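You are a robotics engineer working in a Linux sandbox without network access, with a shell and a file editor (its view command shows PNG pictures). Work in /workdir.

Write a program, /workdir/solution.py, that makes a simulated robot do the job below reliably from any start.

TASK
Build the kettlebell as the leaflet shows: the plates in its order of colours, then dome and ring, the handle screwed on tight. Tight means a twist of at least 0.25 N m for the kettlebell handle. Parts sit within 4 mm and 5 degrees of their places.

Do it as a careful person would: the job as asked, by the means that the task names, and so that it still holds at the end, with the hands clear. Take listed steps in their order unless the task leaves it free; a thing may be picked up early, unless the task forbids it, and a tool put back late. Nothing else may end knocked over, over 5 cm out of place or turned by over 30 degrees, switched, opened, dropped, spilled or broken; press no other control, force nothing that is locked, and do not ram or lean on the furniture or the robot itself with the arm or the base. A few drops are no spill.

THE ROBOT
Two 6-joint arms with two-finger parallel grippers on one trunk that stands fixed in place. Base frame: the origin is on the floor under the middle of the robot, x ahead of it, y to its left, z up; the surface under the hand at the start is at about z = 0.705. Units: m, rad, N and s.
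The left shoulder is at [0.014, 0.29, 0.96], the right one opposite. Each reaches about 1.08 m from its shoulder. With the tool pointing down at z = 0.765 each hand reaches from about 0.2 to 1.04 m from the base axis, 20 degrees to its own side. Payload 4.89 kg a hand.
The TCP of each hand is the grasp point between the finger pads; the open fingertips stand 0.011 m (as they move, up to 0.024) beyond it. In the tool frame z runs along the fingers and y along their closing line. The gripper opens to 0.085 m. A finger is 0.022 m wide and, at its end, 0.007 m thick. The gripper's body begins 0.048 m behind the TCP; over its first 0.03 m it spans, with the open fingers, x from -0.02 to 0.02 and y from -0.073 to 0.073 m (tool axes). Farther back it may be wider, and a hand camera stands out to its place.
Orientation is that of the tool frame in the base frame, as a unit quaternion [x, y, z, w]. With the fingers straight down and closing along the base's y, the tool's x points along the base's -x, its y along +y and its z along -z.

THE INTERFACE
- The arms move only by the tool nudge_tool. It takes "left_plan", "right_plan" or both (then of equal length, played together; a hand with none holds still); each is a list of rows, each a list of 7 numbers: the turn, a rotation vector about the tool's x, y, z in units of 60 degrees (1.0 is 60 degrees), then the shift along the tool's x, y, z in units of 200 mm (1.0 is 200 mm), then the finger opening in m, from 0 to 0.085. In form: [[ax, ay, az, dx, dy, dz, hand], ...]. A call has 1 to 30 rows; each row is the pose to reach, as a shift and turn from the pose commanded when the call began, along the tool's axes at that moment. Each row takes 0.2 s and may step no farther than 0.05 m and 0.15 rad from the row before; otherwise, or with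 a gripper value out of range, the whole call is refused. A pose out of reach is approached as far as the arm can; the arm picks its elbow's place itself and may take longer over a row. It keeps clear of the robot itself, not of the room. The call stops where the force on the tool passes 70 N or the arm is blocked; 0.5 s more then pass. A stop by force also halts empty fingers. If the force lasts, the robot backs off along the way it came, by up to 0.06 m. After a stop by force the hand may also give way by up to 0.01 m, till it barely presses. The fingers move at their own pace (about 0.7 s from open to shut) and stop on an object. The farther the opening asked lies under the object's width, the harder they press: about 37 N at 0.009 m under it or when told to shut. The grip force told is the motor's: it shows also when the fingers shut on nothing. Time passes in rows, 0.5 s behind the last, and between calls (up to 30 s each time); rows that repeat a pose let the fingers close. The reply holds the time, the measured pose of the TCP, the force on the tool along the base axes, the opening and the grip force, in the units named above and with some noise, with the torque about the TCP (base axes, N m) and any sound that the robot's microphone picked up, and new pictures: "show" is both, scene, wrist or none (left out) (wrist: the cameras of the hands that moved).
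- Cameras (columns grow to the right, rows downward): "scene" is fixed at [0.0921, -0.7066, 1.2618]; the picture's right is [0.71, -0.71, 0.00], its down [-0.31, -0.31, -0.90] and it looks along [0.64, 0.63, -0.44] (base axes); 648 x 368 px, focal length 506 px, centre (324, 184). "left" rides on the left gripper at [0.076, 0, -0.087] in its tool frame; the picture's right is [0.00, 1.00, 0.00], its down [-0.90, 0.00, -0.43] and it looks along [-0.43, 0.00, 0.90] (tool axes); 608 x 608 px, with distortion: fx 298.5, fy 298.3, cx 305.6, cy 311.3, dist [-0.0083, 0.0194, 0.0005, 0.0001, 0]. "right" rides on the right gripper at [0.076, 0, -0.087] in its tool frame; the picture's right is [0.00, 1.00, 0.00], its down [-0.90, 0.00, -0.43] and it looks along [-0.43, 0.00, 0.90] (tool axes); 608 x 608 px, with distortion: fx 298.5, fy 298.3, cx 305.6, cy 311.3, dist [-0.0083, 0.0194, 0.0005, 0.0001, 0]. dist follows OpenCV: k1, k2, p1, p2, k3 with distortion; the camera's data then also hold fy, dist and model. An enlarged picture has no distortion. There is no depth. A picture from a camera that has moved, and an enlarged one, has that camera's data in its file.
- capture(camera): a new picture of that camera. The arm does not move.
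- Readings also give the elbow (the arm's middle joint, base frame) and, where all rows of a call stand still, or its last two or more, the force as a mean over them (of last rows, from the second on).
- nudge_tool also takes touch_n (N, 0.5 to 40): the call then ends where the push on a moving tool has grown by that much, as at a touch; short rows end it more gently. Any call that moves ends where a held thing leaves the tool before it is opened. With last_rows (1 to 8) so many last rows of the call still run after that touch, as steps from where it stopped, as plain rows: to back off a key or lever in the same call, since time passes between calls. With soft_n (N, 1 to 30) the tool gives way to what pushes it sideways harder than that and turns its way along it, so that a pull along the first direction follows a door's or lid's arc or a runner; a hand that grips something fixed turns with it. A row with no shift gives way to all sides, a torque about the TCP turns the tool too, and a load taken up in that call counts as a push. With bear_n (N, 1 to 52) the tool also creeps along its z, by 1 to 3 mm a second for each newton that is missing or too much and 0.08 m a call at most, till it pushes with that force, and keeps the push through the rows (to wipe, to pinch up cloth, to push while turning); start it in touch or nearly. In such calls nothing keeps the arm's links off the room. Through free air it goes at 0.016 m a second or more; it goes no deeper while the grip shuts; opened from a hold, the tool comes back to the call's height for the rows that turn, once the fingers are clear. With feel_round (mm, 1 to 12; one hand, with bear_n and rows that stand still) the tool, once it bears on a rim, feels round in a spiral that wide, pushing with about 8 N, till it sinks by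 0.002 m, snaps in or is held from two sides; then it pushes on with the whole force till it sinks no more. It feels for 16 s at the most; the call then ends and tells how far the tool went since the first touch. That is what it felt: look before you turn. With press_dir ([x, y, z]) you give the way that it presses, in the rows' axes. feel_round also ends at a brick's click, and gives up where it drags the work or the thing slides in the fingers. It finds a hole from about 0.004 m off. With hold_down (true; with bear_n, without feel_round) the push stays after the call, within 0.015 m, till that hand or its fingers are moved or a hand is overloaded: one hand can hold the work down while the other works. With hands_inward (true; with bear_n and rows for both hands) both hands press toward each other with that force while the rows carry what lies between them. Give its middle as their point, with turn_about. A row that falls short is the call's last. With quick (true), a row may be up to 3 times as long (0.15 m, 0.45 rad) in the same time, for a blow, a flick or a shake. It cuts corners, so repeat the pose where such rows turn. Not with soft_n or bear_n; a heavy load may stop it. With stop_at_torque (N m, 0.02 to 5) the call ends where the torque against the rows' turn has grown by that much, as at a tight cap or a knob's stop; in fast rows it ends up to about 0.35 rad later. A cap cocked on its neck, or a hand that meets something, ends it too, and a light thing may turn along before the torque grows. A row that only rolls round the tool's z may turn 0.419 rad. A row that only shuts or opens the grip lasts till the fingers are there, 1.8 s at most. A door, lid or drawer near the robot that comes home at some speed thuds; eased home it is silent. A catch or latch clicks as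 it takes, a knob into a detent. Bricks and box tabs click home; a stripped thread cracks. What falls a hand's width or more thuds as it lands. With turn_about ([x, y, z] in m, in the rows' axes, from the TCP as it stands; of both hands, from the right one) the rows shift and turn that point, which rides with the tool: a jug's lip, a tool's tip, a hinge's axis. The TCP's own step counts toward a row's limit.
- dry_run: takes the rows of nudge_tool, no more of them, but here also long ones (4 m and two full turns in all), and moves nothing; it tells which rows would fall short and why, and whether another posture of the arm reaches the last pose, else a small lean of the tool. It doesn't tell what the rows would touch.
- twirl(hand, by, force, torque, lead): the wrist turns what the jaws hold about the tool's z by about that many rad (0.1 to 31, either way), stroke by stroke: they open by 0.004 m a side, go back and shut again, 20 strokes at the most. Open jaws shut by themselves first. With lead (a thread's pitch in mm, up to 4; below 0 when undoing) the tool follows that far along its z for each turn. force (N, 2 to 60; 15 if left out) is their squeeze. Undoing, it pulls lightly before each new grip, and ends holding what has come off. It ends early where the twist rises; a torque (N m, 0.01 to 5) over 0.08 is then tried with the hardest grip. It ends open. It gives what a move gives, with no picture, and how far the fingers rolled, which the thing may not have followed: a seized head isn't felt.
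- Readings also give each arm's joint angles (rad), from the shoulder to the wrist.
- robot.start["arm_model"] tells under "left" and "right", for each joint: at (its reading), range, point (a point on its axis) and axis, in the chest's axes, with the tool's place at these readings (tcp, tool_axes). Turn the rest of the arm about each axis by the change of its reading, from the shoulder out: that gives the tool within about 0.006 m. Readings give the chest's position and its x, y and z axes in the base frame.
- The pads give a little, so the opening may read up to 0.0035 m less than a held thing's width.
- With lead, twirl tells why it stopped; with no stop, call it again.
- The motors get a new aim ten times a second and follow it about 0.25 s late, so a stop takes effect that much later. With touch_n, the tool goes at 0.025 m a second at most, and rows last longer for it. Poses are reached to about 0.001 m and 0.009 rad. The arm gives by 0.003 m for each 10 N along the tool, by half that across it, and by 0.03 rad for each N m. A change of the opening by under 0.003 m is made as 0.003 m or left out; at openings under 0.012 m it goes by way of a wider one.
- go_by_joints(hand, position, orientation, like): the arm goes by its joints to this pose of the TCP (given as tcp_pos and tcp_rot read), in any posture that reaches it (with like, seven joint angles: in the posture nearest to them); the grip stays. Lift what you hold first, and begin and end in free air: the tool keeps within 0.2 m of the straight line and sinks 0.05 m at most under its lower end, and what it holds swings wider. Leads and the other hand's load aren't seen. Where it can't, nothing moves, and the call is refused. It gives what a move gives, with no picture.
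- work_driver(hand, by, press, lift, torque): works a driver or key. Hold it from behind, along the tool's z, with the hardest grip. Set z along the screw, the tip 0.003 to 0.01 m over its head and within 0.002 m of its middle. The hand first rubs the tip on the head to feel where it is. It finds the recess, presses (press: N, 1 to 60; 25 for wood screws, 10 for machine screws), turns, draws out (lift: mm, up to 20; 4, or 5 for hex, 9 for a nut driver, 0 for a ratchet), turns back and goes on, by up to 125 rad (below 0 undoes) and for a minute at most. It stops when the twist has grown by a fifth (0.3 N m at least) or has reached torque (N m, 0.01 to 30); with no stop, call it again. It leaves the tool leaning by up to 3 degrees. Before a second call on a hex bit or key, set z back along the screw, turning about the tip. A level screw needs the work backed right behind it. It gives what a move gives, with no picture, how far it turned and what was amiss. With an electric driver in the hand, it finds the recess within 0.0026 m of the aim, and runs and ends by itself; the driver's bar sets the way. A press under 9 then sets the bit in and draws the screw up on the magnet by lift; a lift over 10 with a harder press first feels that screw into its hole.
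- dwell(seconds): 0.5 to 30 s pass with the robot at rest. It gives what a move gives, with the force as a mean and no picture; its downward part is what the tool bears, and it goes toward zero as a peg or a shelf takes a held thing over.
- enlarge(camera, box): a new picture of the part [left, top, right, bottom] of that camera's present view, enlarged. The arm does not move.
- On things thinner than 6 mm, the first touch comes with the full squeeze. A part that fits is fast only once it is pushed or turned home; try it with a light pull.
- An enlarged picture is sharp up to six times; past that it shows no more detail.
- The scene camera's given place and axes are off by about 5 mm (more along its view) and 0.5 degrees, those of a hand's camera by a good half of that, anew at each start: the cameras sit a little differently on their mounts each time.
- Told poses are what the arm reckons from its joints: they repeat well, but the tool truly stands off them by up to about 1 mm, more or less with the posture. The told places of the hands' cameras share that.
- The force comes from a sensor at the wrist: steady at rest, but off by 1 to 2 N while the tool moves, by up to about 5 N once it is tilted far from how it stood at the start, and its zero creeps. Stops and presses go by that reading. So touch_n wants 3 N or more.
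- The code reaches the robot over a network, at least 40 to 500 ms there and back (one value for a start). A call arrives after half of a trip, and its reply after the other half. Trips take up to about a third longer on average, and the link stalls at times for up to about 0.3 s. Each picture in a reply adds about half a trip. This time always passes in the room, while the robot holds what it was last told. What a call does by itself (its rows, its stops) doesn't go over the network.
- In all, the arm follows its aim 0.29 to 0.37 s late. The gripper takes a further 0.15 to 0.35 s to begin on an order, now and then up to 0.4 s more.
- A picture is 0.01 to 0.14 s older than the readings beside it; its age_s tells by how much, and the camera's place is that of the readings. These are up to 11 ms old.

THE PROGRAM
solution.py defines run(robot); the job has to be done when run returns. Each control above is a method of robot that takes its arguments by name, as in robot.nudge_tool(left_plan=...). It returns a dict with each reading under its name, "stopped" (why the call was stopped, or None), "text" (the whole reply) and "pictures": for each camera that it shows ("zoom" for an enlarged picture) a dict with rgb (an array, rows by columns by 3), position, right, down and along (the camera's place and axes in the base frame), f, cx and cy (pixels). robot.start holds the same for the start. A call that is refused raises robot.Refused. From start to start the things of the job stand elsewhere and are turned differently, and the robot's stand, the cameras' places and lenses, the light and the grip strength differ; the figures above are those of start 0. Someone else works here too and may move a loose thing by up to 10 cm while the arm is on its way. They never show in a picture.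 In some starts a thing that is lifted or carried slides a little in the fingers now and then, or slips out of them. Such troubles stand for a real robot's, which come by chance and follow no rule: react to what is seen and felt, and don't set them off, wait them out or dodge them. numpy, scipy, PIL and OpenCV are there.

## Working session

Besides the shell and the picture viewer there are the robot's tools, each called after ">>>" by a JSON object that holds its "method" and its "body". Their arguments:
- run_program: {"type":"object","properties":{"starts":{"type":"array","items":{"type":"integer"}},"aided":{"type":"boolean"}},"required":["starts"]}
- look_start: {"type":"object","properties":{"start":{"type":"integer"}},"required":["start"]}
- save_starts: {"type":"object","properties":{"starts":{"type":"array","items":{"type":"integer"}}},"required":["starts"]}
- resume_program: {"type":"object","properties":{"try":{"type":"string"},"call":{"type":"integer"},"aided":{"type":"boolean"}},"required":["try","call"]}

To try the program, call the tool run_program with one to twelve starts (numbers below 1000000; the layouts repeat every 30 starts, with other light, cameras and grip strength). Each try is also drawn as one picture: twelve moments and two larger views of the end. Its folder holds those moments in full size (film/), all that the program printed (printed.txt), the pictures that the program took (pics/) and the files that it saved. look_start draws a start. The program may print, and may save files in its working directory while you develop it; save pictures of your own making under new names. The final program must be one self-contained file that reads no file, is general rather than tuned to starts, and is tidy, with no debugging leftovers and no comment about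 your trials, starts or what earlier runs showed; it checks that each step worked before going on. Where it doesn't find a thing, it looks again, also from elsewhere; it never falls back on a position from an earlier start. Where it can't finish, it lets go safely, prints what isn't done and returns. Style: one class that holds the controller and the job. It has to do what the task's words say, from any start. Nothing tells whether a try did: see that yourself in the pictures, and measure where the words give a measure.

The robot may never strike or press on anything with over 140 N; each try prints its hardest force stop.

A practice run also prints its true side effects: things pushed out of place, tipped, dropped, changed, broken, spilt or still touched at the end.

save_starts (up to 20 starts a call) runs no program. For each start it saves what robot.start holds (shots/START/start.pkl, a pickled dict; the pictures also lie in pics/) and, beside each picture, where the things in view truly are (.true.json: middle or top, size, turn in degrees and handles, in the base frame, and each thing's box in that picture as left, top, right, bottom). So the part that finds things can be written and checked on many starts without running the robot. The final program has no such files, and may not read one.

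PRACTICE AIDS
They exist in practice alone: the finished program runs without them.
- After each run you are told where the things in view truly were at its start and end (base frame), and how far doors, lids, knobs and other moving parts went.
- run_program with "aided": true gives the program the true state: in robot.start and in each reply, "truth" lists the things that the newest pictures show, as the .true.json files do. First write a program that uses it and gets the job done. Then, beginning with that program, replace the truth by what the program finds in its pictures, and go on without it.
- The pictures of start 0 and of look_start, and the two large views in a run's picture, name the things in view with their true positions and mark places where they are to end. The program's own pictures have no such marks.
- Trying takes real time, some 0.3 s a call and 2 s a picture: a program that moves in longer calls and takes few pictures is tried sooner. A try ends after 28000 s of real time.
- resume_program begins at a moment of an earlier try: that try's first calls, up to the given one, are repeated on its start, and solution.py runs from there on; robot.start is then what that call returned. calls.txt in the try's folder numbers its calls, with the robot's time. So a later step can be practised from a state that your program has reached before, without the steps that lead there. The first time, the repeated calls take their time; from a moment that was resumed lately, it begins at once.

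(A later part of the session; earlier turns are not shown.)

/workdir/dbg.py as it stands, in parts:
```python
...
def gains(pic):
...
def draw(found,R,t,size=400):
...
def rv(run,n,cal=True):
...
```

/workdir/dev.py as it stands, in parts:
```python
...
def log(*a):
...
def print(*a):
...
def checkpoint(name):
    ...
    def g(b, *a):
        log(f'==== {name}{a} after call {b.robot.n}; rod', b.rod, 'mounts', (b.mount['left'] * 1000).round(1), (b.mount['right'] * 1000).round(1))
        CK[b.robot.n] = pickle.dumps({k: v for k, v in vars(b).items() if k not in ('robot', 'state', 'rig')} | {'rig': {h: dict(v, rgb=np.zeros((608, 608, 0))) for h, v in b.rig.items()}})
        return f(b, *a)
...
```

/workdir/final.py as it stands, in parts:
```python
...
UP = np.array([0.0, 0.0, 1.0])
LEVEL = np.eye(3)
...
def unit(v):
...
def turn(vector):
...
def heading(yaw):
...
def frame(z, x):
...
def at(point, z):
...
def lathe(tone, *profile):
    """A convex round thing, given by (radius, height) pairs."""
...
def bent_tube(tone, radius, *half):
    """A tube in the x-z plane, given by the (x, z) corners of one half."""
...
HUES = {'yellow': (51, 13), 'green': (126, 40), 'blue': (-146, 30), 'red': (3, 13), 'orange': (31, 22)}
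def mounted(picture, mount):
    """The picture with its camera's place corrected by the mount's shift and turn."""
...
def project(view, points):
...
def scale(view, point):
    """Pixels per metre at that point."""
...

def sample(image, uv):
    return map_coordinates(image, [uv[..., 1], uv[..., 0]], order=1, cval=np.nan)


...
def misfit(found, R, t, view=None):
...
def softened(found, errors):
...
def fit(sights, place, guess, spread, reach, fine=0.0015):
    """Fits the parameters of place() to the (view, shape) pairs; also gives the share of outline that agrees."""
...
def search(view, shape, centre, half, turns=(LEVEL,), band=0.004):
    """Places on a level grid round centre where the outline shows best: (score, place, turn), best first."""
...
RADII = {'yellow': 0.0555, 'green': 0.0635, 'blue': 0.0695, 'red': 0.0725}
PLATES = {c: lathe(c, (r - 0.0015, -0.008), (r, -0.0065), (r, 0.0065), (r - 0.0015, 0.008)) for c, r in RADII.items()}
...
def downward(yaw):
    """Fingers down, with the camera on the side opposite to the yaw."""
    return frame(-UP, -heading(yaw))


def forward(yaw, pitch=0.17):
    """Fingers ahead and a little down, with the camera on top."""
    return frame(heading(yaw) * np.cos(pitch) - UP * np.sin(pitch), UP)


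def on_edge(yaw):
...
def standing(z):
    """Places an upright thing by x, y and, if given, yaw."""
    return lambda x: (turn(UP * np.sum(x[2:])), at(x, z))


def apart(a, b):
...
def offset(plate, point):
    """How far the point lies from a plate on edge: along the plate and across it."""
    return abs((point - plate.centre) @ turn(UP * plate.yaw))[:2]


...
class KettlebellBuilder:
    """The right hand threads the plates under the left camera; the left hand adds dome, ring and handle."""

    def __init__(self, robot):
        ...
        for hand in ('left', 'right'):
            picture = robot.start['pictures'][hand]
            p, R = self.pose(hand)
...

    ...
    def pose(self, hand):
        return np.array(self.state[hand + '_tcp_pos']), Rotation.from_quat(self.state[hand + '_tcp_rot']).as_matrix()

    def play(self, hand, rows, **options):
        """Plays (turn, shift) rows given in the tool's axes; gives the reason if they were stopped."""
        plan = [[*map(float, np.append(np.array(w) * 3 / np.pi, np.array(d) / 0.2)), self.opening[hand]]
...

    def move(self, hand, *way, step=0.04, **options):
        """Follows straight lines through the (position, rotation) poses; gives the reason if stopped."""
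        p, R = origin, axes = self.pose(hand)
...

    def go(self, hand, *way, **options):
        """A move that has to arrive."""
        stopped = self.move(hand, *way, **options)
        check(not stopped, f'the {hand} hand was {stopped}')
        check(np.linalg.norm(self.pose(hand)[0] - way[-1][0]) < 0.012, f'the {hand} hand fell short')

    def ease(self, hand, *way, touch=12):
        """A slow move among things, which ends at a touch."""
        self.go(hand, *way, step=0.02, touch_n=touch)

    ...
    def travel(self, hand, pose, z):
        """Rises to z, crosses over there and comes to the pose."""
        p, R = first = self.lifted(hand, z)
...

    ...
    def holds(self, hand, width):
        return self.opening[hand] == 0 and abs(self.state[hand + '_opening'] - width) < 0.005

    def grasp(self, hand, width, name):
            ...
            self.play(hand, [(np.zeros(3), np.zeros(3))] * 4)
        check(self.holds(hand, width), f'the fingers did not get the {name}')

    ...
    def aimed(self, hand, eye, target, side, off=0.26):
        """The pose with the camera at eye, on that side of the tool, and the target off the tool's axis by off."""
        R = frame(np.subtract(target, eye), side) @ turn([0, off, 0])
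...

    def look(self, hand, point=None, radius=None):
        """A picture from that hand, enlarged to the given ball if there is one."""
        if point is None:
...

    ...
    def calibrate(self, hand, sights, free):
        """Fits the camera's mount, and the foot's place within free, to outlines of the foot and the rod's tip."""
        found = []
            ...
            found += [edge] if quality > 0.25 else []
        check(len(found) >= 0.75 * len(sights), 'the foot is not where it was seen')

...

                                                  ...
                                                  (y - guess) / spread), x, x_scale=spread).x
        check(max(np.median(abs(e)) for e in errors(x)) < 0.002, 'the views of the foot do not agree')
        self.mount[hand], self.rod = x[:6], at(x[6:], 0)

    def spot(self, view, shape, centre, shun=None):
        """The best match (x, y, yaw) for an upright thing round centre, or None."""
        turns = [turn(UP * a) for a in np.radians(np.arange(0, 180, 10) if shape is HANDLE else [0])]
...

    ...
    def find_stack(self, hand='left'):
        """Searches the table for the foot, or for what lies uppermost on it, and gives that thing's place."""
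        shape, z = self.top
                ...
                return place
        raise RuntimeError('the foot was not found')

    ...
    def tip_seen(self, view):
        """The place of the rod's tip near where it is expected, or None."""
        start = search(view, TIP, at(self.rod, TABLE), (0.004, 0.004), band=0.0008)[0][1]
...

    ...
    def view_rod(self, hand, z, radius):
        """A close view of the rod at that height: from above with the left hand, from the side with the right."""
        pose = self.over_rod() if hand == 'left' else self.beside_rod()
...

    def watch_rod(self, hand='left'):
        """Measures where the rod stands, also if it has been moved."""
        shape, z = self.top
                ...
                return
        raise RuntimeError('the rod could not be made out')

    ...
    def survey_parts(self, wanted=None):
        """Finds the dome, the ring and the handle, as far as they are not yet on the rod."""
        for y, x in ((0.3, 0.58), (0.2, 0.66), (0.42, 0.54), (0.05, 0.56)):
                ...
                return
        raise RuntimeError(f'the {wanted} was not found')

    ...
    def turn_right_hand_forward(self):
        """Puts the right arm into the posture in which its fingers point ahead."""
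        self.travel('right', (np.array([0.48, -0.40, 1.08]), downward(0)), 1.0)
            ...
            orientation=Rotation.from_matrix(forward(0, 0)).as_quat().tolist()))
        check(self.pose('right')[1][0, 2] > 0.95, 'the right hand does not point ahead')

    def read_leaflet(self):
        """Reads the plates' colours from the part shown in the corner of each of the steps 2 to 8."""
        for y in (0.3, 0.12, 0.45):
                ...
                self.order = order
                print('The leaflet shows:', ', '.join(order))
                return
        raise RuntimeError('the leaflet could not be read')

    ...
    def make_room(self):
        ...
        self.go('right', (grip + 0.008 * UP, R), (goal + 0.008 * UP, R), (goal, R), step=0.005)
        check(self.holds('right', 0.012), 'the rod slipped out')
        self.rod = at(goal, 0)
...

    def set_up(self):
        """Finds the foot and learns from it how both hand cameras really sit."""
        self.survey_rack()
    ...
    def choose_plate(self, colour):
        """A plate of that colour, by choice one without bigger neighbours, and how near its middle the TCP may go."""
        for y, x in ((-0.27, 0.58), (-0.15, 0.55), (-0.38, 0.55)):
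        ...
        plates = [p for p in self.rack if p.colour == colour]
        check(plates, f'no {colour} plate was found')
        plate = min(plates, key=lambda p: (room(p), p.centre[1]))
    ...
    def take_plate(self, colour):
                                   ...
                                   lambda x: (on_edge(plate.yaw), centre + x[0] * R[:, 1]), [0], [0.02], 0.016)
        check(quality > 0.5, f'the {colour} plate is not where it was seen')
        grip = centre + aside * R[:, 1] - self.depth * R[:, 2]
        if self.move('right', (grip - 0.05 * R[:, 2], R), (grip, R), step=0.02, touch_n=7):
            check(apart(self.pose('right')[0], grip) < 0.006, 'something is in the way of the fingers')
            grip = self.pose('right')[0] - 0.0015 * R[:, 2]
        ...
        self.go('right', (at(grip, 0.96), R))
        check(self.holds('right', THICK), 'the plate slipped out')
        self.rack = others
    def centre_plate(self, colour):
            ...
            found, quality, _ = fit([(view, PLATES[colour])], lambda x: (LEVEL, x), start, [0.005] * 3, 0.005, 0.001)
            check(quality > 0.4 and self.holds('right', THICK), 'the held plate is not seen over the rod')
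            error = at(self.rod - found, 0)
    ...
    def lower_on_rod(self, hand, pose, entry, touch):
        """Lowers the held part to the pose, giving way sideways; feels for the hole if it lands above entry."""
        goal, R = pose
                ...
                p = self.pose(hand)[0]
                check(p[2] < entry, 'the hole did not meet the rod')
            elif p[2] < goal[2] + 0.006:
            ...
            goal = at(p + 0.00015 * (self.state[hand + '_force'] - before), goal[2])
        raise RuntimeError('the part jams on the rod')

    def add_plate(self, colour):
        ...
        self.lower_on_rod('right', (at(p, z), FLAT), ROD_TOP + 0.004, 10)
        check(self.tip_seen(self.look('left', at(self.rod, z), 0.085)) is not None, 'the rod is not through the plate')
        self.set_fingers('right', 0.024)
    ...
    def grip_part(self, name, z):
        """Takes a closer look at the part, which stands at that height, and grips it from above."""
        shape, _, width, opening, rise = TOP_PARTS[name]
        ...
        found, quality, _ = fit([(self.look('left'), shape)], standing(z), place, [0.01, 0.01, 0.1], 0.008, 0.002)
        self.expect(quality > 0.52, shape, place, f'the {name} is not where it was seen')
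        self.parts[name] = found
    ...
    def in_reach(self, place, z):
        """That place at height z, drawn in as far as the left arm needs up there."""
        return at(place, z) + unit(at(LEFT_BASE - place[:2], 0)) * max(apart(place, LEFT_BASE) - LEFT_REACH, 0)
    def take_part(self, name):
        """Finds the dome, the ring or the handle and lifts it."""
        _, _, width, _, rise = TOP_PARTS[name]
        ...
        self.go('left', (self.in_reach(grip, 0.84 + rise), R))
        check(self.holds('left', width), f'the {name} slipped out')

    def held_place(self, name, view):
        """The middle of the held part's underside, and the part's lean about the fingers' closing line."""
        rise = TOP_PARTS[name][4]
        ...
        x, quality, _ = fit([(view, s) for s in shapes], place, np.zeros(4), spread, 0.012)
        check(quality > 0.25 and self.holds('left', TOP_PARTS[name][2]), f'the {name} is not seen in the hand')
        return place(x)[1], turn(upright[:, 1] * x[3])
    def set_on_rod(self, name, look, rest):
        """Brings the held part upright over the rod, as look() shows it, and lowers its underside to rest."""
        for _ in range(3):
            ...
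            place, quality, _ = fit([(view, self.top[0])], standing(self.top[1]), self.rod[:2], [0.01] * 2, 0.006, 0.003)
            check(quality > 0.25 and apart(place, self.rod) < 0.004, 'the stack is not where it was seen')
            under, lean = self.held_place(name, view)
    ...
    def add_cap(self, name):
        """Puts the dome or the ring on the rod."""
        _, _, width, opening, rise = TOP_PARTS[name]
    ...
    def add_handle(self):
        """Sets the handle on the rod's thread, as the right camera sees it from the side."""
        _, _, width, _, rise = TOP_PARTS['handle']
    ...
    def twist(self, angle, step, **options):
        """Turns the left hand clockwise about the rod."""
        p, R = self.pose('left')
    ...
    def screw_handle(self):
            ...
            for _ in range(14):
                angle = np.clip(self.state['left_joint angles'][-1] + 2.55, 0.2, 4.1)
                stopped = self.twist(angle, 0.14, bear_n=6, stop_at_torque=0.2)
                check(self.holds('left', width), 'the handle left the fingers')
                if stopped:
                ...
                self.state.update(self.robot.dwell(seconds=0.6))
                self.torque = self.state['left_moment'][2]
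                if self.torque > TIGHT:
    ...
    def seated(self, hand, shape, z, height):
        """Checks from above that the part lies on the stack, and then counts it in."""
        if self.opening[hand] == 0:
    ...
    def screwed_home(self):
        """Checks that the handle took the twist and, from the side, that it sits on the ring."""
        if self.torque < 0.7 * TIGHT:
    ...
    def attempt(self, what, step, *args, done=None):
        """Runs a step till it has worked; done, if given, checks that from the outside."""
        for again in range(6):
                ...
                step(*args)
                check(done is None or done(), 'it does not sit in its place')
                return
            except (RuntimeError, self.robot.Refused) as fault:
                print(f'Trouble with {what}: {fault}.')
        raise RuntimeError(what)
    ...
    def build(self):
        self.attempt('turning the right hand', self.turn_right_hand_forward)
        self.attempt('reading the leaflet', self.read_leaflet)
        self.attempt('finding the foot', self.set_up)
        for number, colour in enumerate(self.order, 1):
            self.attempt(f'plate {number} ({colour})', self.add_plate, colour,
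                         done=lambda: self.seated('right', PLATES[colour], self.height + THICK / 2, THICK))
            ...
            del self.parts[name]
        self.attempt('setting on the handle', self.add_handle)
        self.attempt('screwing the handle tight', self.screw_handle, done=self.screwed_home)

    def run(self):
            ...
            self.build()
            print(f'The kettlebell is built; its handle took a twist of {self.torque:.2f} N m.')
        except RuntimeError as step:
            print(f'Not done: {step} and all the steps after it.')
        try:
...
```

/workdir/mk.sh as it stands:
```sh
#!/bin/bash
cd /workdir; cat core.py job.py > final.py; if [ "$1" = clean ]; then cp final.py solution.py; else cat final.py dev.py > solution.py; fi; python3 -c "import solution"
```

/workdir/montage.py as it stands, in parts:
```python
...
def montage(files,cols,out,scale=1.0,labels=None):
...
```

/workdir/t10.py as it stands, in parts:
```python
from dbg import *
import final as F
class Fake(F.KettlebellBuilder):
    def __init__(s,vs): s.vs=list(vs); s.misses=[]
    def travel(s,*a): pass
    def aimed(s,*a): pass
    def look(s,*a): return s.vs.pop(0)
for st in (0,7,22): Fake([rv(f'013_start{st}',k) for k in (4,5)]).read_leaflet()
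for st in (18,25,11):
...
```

View /workdir/tmp/a.png

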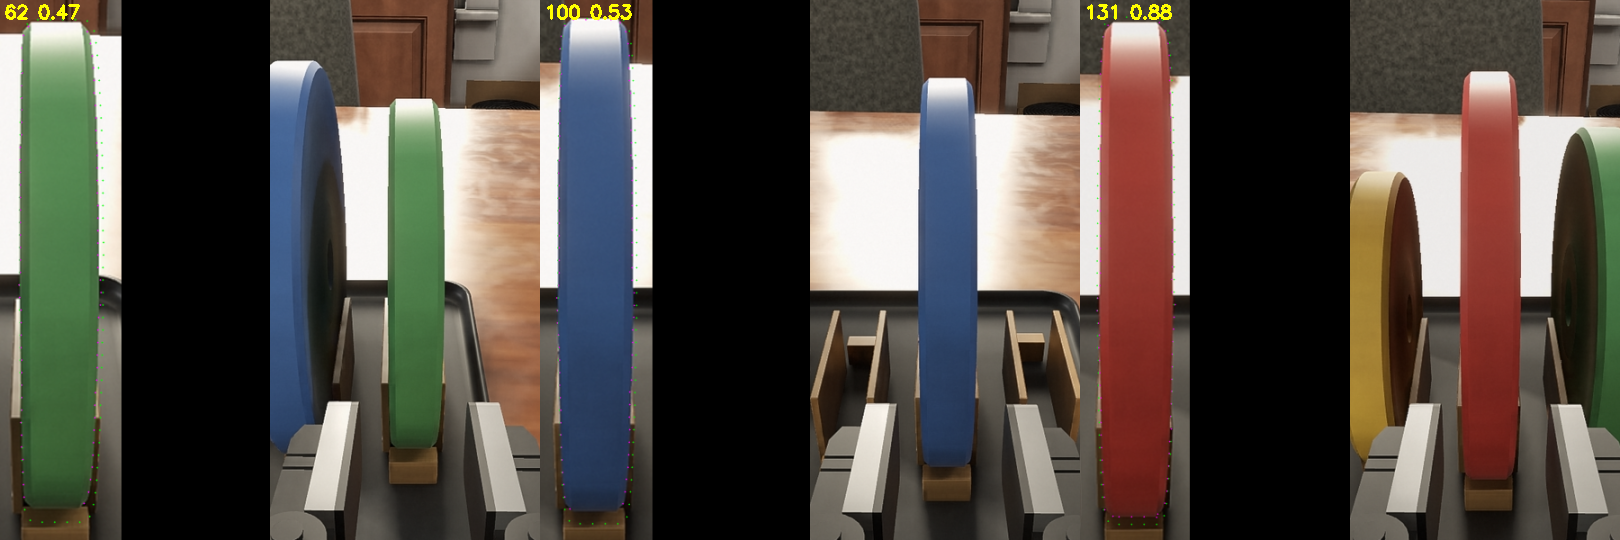

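```bash
cd /workdir; cat > t14.py <<'EOF'
from dbg import *
import final as F, glob
S={.111:'yellow',.127:'green',.139:'blue',.145:'red'}
for run in sorted(glob.glob('runs/017*')):
    run=run[5:]; P=rv(run,None); o=[]
    for k,pp in P.items():
        if pp['where']!='take_plate<add_plate': continue
        v=rv(run,k); p,R=pp['pose']; centre=p+0.125*R[:,2]; yaw=np.arctan2(R[1,2],R[0,2])
        t=[t for t in pp['truth'] if 'weight' in t['name'] and F.apart(t['centre'],centre)<0.02][0]; c=S[round(t['size'][0],3)]
        centre[2]=F.TRAY+F.RADII[c]
        place=lambda x:(F.on_edge(yaw),centre+x[0]*heading(yaw)+x[1]*R[:,1])
        x,q,found=fit([(v,F.PLATES[c])],place,[0,0],[0.003,0.02],0.016,0.002)
        e0=(centre-t['centre'])@heading(yaw); e=(place(x)[1]-t['centre'])@turn(UP*yaw)
        o.append(f'{e0*1000:3.0f}>{e[0]*1000:2.0f},{e[1]*1000:2.0f} {q:.2f}')
    print(run[9:].ljust(2),' |'.join(o[:7]))
EOF
python3 t14.py
```

```text
0   -2> 1, 0 0.89 | -3> 2, 1 0.91 | -3> 3, 0 0.94 |  0> 1, 0 0.92 | -1> 2, 1 0.95 | -1> 2, 1 0.94 | -1> 1, 0 0.95
1   -1> 0, 0 0.92 | -1> 1, 0 0.96 | -1> 1, 1 0.98 | -1> 0, 0 0.94 | -1> 1, 1 0.96 | -0> 1, 0 0.96 | -1> 0, 0 0.99
10   1> 1,-3 0.83 | -1> 1,-2 0.89 | -0> 1,-3 0.90 |  2> 1,-2 0.92 |  4> 2,-3 0.88 |  1> 2,-2 0.87 |  3> 2,-3 0.89
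12  -1>-2, 0 1.00 |  1> 0, 0 1.00 |  0>-0,-0 1.00 | -0>-1, 0 0.99 | -1>-0, 0 1.00 | -1> 0, 0 1.00 | -1>-1, 0 1.00
14  -4>-1,-0 0.92 | -4>-0,-0 0.96 | -4>-0,-1 0.99 | -3>-1,-0 0.94 | -2> 0,-1 0.92 | -3>-0,-0 0.95 | -3>-1,-1 0.93
16  -2> 0,-1 0.83 | -3> 2,-1 0.92 | -2> 1,-1 0.91 | -2> 1,-1 0.96 | -0> 2,-1 0.95 | -2> 2,-1 0.91 | -1> 1,-2 0.87
22  -0>-0, 1 0.96 |  0>-0,-0 0.98 | -1>-1, 0 1.00 | -1>-1,-0 0.98 | -2>-0,-0 1.00 | -1>-1,-1 0.99 | -3>-1,-0 1.00
4   -1> 1,-1 0.94 | -2> 1,-1 0.98 | -2> 1,-1 0.99 |  1> 2,-1 1.00 |  2> 2,-1 1.00 | -2> 1,-1 0.98 |  1> 0,-0 1.00
6    1> 1,-2 0.93 |  1> 2,-1 0.97 |  1> 1,-2 0.93 |  1> 2,-2 0.99 |  2> 3,-2 0.99 |  2> 2,-2 0.97 |  1> 2,-2 1.00
7   -2> 1,-1 0.88 | -3> 4,-1 0.92 | -3> 3,-1 0.91 | -2> 3,-1 0.91 | -2> 3,-1 0.92 | -3> 3,-1 0.92 | -1> 2,-1 0.92
8   -1> 1, 1 1.00 | -1> 2, 1 1.00 | -1> 2, 1 1.00 | -1> 2,-0 0.95 | -1> 3, 1 0.99 | -0> 2, 0 0.99 | -1> 2, 0 1.00
9   -3>-0,-2 0.85 | -2> 1,-2 0.92 | -2> 1,-3 0.90 | -1>-0,-2 0.96 | -0> 2,-2 0.94 | -1> 1,-2 0.94 | -1> 1,-2 0.97
```

```bash
cd /workdir; grep -A6 -B7 "Trouble with the ring" runs/017_start1/log.txt | cut -c1-170; for r in runs/017*; do echo ${r:14} $(grep -h -E "fit (held_place|screwed_home)" $r/log.txt | cut -d'[' -f2 | tr -s ' ' | tr '\n' '|'); done; python3 - <<'EOF'
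import glob,re
import numpy as np
for r in sorted(glob.glob('runs/01[67]*')):
    L=open(r+'/log.txt').read().split('\n'); out=[]; first=True
    for l in L:
        if l.startswith('===='): first=True; rod=re.search(r'rod \[([^\]]*)\]',l); rod=np.array(rod.group(1).split(),float) if rod else None
        if 'fit centre_plate' in l and first:
            first=False; x=np.array(re.search(r'\[([^\]]*)\]',l).group(1).split(),float)
            d=(x-[rod[0],rod[1],0.922])*1000
            if np.linalg.norm(d)>7: out.append('%.0f,%.0f,%.0f'%tuple(d))
    if out: print(r[5:],' '.join(out))
EOF
```

```text
#190 [410] l grip_part<take_part<add_cap p [0.7086 0.3332 0.8798] F [-0.1  0.3  0.4] M [-0.06 -0.02  0.02] op 0.0624 q6 0.274 
#191 [414] l ease<grip_part<take_part<add_cap p [0.7085 0.3329 0.8093] F [ 0.6 -0.3  0.2] M [0.02 0.08 0.02] op 0.0624 q6 0.276 
#192 capture left grip_part<take_part<add_cap 
     fit grip_part orange [0.7094 0.331  0.0006] q=0.91
#193 [418] l ease<grip_part<take_part<add_cap p [0.7097 0.3309 0.7333] F [0.  0.  0.1] M [-0.01 -0.01  0.03] op 0.0624 q6 0.281 
#194 [420] l set_fingers<grasp<grip_part<take_part<add_cap p [0.7097 0.3309 0.7332] F [ 0.2 -0.1  0.1] M [0.01 0.03 0.03] op 0.0 q6 0.281 
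#195 [422] l grasp<grip_part<take_part<add_cap p [0.7097 0.3309 0.7333] F [0.1 0.1 0.3] M [-0.01  0.    0.03] op 0.0 q6 0.281 
  !! Trouble with the ring: the fingers did not get the ring.
#196 [424] l set_fingers<back_off p [0.7097 0.3309 0.7333] F [ 0.1 -0.1 -0.2] M [0.01 0.   0.03] op 0.0248 q6 0.281 
#197 [429] l back_off p [0.7089 0.331  1.0298] F [ 0.6  0.2 -0.4] M [-0.04  0.08  0.02] op 0.0248 q6 0.281 
#198 [430] r back_off p [ 0.4998 -0.3005  1.0002] F [ 0.1  1.  -5.2] M [ 0.   -0.71 -0.23] op 0.0237 q6 -0.01 
#199 [434] l travel<view_rod<seated p [0.7901 0.1695 1.0325] F [-0.4 -0.1 -0.3] M [ 0.   -0.07  0.03] op 0.0248 q6 1.669 
#200 enlarge left view_rod<seated TRUTH ring[0.752, 0.421, 0.715] y-98 t0
     fit seated orange [0.7898 0.1092 0.869 ] q=0.00
0 -0.002 -0.0003 -0.0007 -0.0241] q=0.80|-0.0003 -0.0004 0.0016 -0.0101] q=0.82|-0.0045 0.0002 -0.0009 -0.0113] q=0.34| 0.881 -1.7507] q=0.27|
1 -0.0019 0.0002 0.0007 -0.0037] q=0.86|-0.0003 0.0001 0.001 0.0116] q=0.87|-0.0023 0.0002 -0.0016 0.0069] q=0.38| 0.8803 -1.7593] q=0.42|
10 -0.0008 -0. 0.0001 -0.007 ] q=0.87|-0.0004 -0.0004 0.0001 -0.0089] q=0.91|-0.0004 0.0002 -0.0013 -0.0123] q=0.40| 0.8812 -1.7666] q=0.35|
12 -0.002 -0.0007 -0.0001 -0.0038] q=0.86|-0.0019 -0.0005 -0.0004 -0.009 ] q=0.87|-0.0008 0.0003 -0.0005 0.0033] q=0.54| 0.8807 -1.773 ] q=0.52|
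14 -0.0008 -0.0005 -0. -0.0133] q=0.85|-0.0007 -0.0005 0.0008 0.0007] q=0.87| 0.0002 0.0001 -0.0011 0.0067] q=0.63| 0.8812 -1.7529] q=0.63|
16 0.0002 -0.0007 0.0003 -0.0072] q=0.86| 0. -0.0003 -0. -0.0107] q=0.87|-0.0011 0.0002 -0.0024 -0.0141] q=0.39| 0.8798 -1.7643] q=0.39|
22 -0.0016 -0.0009 -0.0002 0.0007] q=0.83|-0.0002 -0.001 0.0014 -0.0537] q=0.75| 0.0003 -0.0008 0.0006 0.0409] q=0.79| 0.0003 0.0001 -0.0017 -0.0016] q=0.57| 0.8807 -1.7882] q=0.54|
4 -0.0001 0.0002 -0.0001 0.0053] q=0.90|-0.0001 0.0003 0.0004 -0.0077] q=0.87|-0.0026 0.0002 -0.0061 -0.0167] q=0.36| 0.8807 -1.7783] q=0.44|
6 0.0014 0.0008 -0.0001 -0.0028] q=0.87| 0.0021 0.0008 0.0006 -0.0075] q=0.81|0.0005 0.0002 0.0006 0.0072] q=0.38| 0.8808 -1.7585] q=0.44|
7 0.0013 0.0007 -0.0002 0.0063] q=0.83| 0.0014 0.0002 0.0006 -0.0081] q=0.89|-0.0009 0.0002 -0.0026 -0.0269] q=0.34| 0.8792 -1.8302] q=0.38|
8 -0.0008 0.0005 -0.0002 0.004 ] q=0.87|0.001 0.0002 0.0002 0.0111] q=0.87|-0.0015 0.0002 -0.0014 0.0035] q=0.33| 0.8804 -1.7996] q=0.42|
9 0.0015 -0.0003 0.0001 -0.0065] q=0.85| 0.0019 -0.0006 0.0019 -0.0337] q=0.84| 0.0005 0.0002 -0.0031 0.0005] q=0.37| 0.8803 -1.7992] q=0.35|
017_start14 -1,-14,1
017_start4 8,-46,-1
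017_start9 -3,-12,1
```

```bash
cd /workdir; cat > t15.py <<'EOF'
from dbg import *
import final as F, glob, sys
ims=[];lab=[]
for st in (0,8,7,14):
    run=f'017_start{st}'; P=rv(run,None)
    for key in ('set_on_rod<add_handle','screwed_home'):
        k=[k for k,p in P.items() if key in p['where']][-1]; v=rv(run,k); t=[t for t in P[k]['truth'] if t['name'].endswith('handle')][0]
        c=np.array(t['centre'])-[0,0,0.058]
        place=lambda x:(turn(UP*x[3]),x[:3])
        x,q,found=fit([(v,F.HANDLE),(v,F.NECK)],place,[*c,np.radians(t['yaw'])],[0.003,0.003,0.005,0.1],0.006)
        print(st,key,(x[:3]-c)*1000,q,t['size'])
        im=draw(found,*place(x),size=420)[0]; o=np.zeros((420,420,3),np.uint8); o[:im.shape[0],:im.shape[1]]=im[:420,:420]
        ims.append(o); lab.append(f'{st} {q:.2f}')
montage(ims,4,'tmp/a.png',1,lab)
EOF
python3 t15.py
```

```text
0 set_on_rod<add_handle [ 3.2556  2.1889 -1.0373] 0.51292574 [0.151, 0.044, 0.116]
0 screwed_home [ 5.0691  2.3436 -2.7957] 0.5184474 [0.151, 0.044, 0.116]
8 set_on_rod<add_handle [ 4.8842  1.9552 -2.1512] 0.60728556 [0.151, 0.044, 0.116]
8 screwed_home [ 5.3303  2.2013 -3.539 ] 0.60274917 [0.151, 0.044, 0.116]
7 set_on_rod<add_handle [ 7.0331  0.4575 -3.9636] 0.5195736 [0.151, 0.044, 0.116]
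7 screwed_home [ 7.9863  0.9781 -5.7257] 0.5576546 [0.151, 0.044, 0.116]
14 set_on_rod<add_handle [ 0.4695  0.8178 -0.7499] 0.6196139 [0.151, 0.044, 0.116]
14 screwed_home [ 0.8387  0.1077 -1.8758] 0.632296 [0.151, 0.044, 0.116]
```

View /workdir/tmp/a.png

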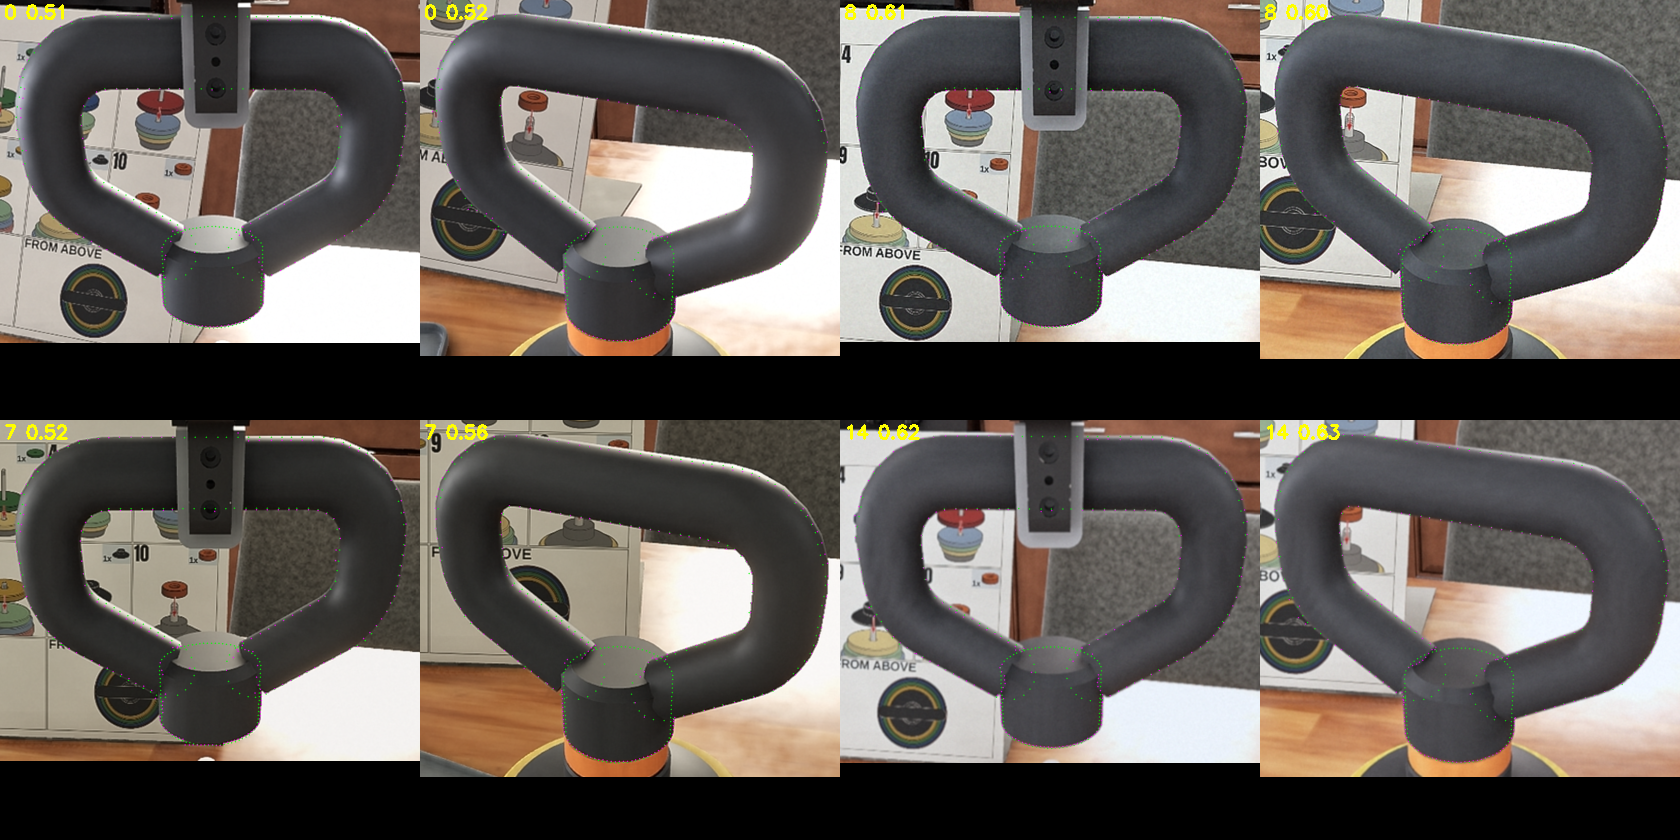

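View /workdir/runs/017_start7/film.png

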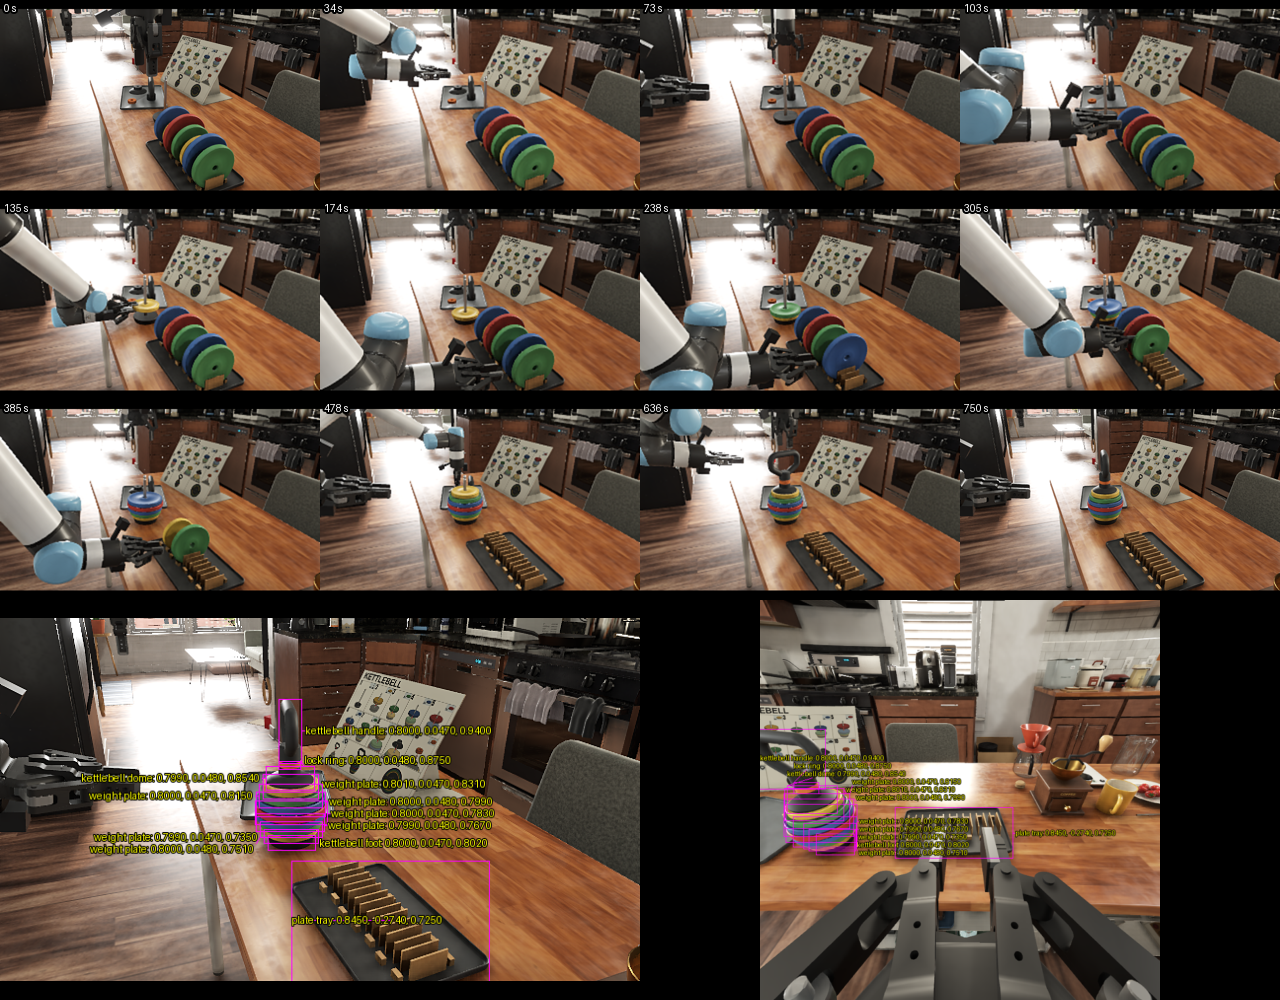

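```bash
cd /workdir; cp job.py job_v2.py; cat > job.py <<'EOF'


# ---------------------------------------------------------------- the kit

TABLE, TRAY, FOOT_TOP, ROD_TOP = 0.705, 0.709, 0.727, 0.900
THICK, ROD_WIDTH = 0.016, 0.012
RADII = {'yellow': 0.0555, 'green': 0.0635, 'blue': 0.0695, 'red': 0.0725}
PLATES = {c: lathe(c, (r - 0.0015, -0.008), (r, -0.0065), (r, 0.0065), (r - 0.0015, 0.008)) for c, r in RADII.items()}
FOOT = lathe('dark', (0.044, 0), (0.052, 0.0205), (0.0505, 0.022))
TIP = lathe('pale', (0.006, 0.190), (0.00375, 0.195))
DOME = lathe('dark', (0.0475, 0), (0.0475, 0.003), (0.022, 0.030))
DOME_RIM, DOME_HOLE = lathe('dark', (0.0475, 0), (0.0475, 0.003)), lathe('dark', (0.0068, 0.030))
RING = lathe('orange', (0.021, 0), (0.021, 0.012), (0.020, 0.013))
HANDLE = bent_tube('dark', 0.0115, (0.018, 0.024), (0.0545, 0.0468), (0.060, 0.058), (0.0605, 0.078),
                   (0.0555, 0.0912), (0.048, 0.098), (0.039, 0.101))
NECK = lathe('dark', (0.021, 0), (0.021, 0.026))
SHEET = (0.42, 0.306)
LEAFLET = {'tone': 'paper', 'cloud': np.array([(0, y * SHEET[0], z * SHEET[1]) for y in (-0.5, 0.5) for z in (0, 1)])}

# What the left hand takes from above. held: its outlines in the hand; width: where it is gripped;
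# rise: the TCP over its underside; play: the lean at which it still goes on the rod.
PARTS = {
    'dome': Record(shape=DOME, held=[DOME_RIM, DOME_HOLE], height=0.030, width=0.044, opening=0.070, rise=0.035,
                   play=0.06),
    'ring': Record(shape=RING, held=[RING], height=0.013, width=0.042, opening=0.062, rise=0.024, play=0.1),
    'handle': Record(shape=HANDLE, held=[HANDLE, NECK], height=0.116, width=0.024, opening=0.060, rise=0.104,
                     play=0.05)}

# The arms' room for these grips, and the twist (N m) that the handle is tightened to.
LEFT_BASE, LEFT_REACH, RIGHT_NEAREST = np.array([0.06, 0.42]), 0.84, 0.49
TIGHT = 0.5

FLAT = frame([1, 0, 0], [0, 1, 0])
STILL = (np.zeros(3), np.zeros(3))


def downward(yaw):
    """Fingers down, with the camera on the side opposite to the yaw."""
    return frame(-UP, -heading(yaw))


def yaw_of(R):
    """The yaw of the left hand pointing down, counted within the range of its wrist."""
    return (np.arctan2(-R[0, 1], R[1, 1]) + 3.6) % (2 * np.pi) - 3.6


def forward(yaw, pitch=0.17):
    """Fingers ahead and a little down, with the camera on top."""
    return frame(heading(yaw) * np.cos(pitch) - UP * np.sin(pitch), UP)


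def on_edge(yaw):
    return frame(heading(yaw + np.pi / 2), UP)


def propped(yaw, lean=0.52):
    return turn(UP * yaw) @ turn([0, lean, 0])


def standing(z):
    """Places an upright thing by x, y and, if given, yaw."""
    return lambda x: (turn(UP * np.sum(x[2:])), at(x, z))


def apart(a, b):
    return np.hypot(a[0] - b[0], a[1] - b[1])


def offset(plate, point):
    """How far the point lies from a plate on edge: along the plate and across it."""
    return abs((point - plate.centre) @ turn(UP * plate.yaw))[:2]


def within_reach(place, z):
    """That place at height z, drawn in as far as the left arm needs up there."""
    return at(place, z) + unit(at(LEFT_BASE - place[:2], 0)) * max(apart(place, LEFT_BASE) - LEFT_REACH, 0)


def check(condition, fault):
    if not condition:
        raise RuntimeError(fault)


class KettlebellBuilder:
    """The right hand threads the plates under the left camera; the left hand adds dome, ring and handle."""

    def __init__(self, robot):
        self.robot = robot
        self.faults = (RuntimeError, ValueError, IndexError, robot.Refused)
        self.state = dict(robot.start)
        self.opening, self.mount, self.rig, self.gains = {}, {}, {}, {}
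        for hand in ('left', 'right'):
            picture = robot.start['pictures'][hand]
            p, R = self.pose(hand)
            view = mounted(picture, np.zeros(6))
            gripper_grey = np.median(picture['rgb'][580:600, 270:340].reshape(-1, 3), 0) + 4
            self.gains[hand] = (gripper_grey.mean() / gripper_grey).astype(np.float32)
            self.rig[hand] = dict(view, eye=(view['eye'] - p) @ R, axes=R.T @ view['axes'])
            self.opening[hand], self.mount[hand] = 0.085, np.zeros(6)
        self.order = []                         # the plates' colours, from the foot up
        self.rod = None                         # where the rod stands
        self.top = (FOOT, TABLE)                # the uppermost thing on it, and at what height
        self.height = FOOT_TOP                  # where the next part comes to rest
        self.rack = []                          # the plates still on edge
        self.places = dict.fromkeys(PARTS)      # x, y and yaw of the parts still to go on
        self.misses = []                        # (shape, place) of sightings that a closer look refuted
        self.taken_at = {}                      # each hand's pose at its last pick
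        self.depth = 0.055                      # from the right TCP to the held plate's middle
        self.torque = 0.0                       # the twist that the handle has taken

    # ------------------------------------------------------------ moving

    def pose(self, hand):
        return np.array(self.state[hand + '_tcp_pos']), Rotation.from_quat(self.state[hand + '_tcp_rot']).as_matrix()

    def shifted(self, hand, by):
        p, R = self.pose(hand)
        return p + by, R

    def lifted(self, hand, z):
        p, R = self.pose(hand)
        return at(p, max(p[2], z)), R

    def play(self, hand, rows, **options):
        """Plays (turn, shift) rows given in the tool's axes; gives the reason if they were stopped."""
        plan = [[*map(float, np.append(w * 3 / np.pi, d / 0.2)), self.opening[hand]] for w, d in rows]
        self.state.update(self.robot.nudge_tool(**{hand + '_plan': plan}, show='none', **options))
        return self.state['stopped']

    def move(self, hand, *way, step=0.04, **options):
        """Follows straight lines through the (position, rotation) poses; gives the reason if stopped."""
        p, R = origin, axes = self.pose(hand)
        poses = []
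        for q, Q in way:
            w = Rotation.from_matrix(R.T @ Q).as_rotvec()
            n = int(max(np.linalg.norm(q - p) / step, np.linalg.norm(w) / 0.13)) + 1
            poses += [(p + (q - p) * k / n, R @ turn(w * k / n)) for k in range(1, n + 1)]
            p, R = q, Q
        poses.append(poses[-1])
        for k in range(0, len(poses), 30):
            rows = [(Rotation.from_matrix(axes.T @ Q).as_rotvec(), (q - origin) @ axes) for q, Q in poses[k:k + 30]]
            if self.play(hand, rows, **options):
                break
            origin, axes = poses[k:k + 30][-1]
        return self.state['stopped']

    def go(self, hand, *way, **options):
        """A move that has to arrive."""
        check(not self.move(hand, *way, **options), f'the {hand} hand was stopped on its way')
        check(np.linalg.norm(self.pose(hand)[0] - way[-1][0]) < 0.012, f'the {hand} hand fell short')

    def ease(self, hand, *way, touch=12):
        """A slow move among things, which ends at a touch."""
        self.go(hand, *way, step=0.02, touch_n=touch)

    def travel(self, hand, pose, z):
        """Rises to z, crosses over there and comes to the pose."""
        p, R = first = self.lifted(hand, z)
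        way = [first, (at(pose[0], max(pose[0][2], z)), pose[1]), pose]
        yaws = yaw_of(R), yaw_of(pose[1])
        if hand == 'left' and abs(yaws[0] - yaws[1]) > 2.5:
            way.insert(1, ((p + way[1][0]) / 2, downward(np.mean(yaws))))
        self.go(hand, *way)

    def park_right(self):
        self.travel('right', (np.array([0.5, -0.3, 1.0]), forward(0)), 0.95)

    def set_fingers(self, hand, opening):
        self.opening[hand] = opening
        self.play(hand, [STILL] * 2)

    def holds(self, hand, width):
        return self.opening[hand] == 0 and abs(self.state[hand + '_opening'] - width) < 0.005

    def carries(self, hand):
        """Whether the fingers are shut on a part, and not on the rod or on nothing."""
        return self.opening[hand] == 0 and self.state[hand + '_opening'] > ROD_WIDTH + 0.0015

    def grasp(self, hand, width, name):
        self.set_fingers(hand, 0.0)
        if not self.holds(hand, width):
            self.play(hand, [STILL] * 4)
        if not self.holds(hand, width):
            self.set_fingers(hand, self.state[hand + '_opening'] + 0.012)
            raise RuntimeError(f'the fingers did not get the {name}')

    def back_off(self):
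        """Brings both hands up into free air, with whatever part they still carry."""
        for hand, z in (('left', 1.03), ('right', 0.95)):
            if self.opening[hand] == 0 and not self.carries(hand):
                self.set_fingers(hand, 0.025)
            p, R = self.pose(hand)
            if hand == 'right' and not self.carries(hand) and p[2] < 0.93:
                back = np.clip(p[0] - RIGHT_NEAREST, 0, 0.07)
                self.move(hand, (p - back * unit(at(R[:, 2], 0)), R), step=0.01)
            if p[2] < z:
                self.move(hand, self.lifted(hand, z), step=0.015)

    # ------------------------------------------------------------ looking

    def aimed(self, hand, eye, target, side, off=0.26):
        """The pose with the camera at eye, on that side of the tool, and the target off the tool's axis by off."""
        R = frame(np.subtract(target, eye), side) @ turn([0, off, 0])
        return eye - R @ self.rig[hand]['eye'], R

    def look(self, hand, point=None, radius=None):
        """A picture from that hand, enlarged to the given ball if there is one."""
        if point is None:
            picture = self.robot.capture(camera=hand)['pictures'][hand]
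        else:
            p, R = self.pose(hand)
            rig = self.rig[hand]
            view = dict(rig, eye=p + R @ rig['eye'], axes=R @ rig['axes'])
            size = min(rig['rgb'].shape[:2])
            half = int(np.clip(radius * scale(view, point), size / 12, size / 2))
            u, v = np.clip(project(view, point), half, size - half).astype(int).tolist()
            picture = self.robot.enlarge(camera=hand, box=[u - half, v - half, u + half, v + half])['pictures']['zoom']
        return mounted(dict(picture, gains=self.gains[hand]), self.mount[hand])

    def survey(self, hand, x, y):
        """A wide view of the table from over that spot, with the fingers cut off."""
        side = [-1, 0, 0] if hand == 'left' else UP
        self.travel(hand, self.aimed(hand, np.array([x, y, 1.22]), [0.76, y, TABLE], side, 0.1), 0.96)
        view = self.look(hand)
        return dict(view, rgb=view['rgb'][:350])

    def spot(self, view, shape, centre, shun=None):
        """The best match (x, y, yaw) for an upright thing round centre, or None."""
        turns = [turn(UP * a) for a in np.radians(np.arange(0, 180, 10) if shape is HANDLE else [0])]
        best, match = 1.12, None
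        for score, place, R in search(view, shape, centre, (0.25, 0.3), turns)[:6]:
            found, quality, _ = fit([(view, shape)], standing(centre[2]), [*place[:2], np.arctan2(R[1, 0], R[0, 0])],
                                    [0.01, 0.01, 0.1], 0.006, 0.003)
            merit = score + quality - 0.3 * sum(s is shape and apart(x, found) < 0.02 for s, x in self.misses)
            if merit > best and (shun is None or apart(found, shun) > 0.08):
                best, match = merit, found
        return match

    def confirm(self, there, shape, place, name):
        """The check by a closer look; a place that fails it counts for less in later searches."""
        if not there:
            self.misses.append((shape, place))
        check(there, f'the {name} is not where it was seen')

    def find_stack(self, hand='left'):
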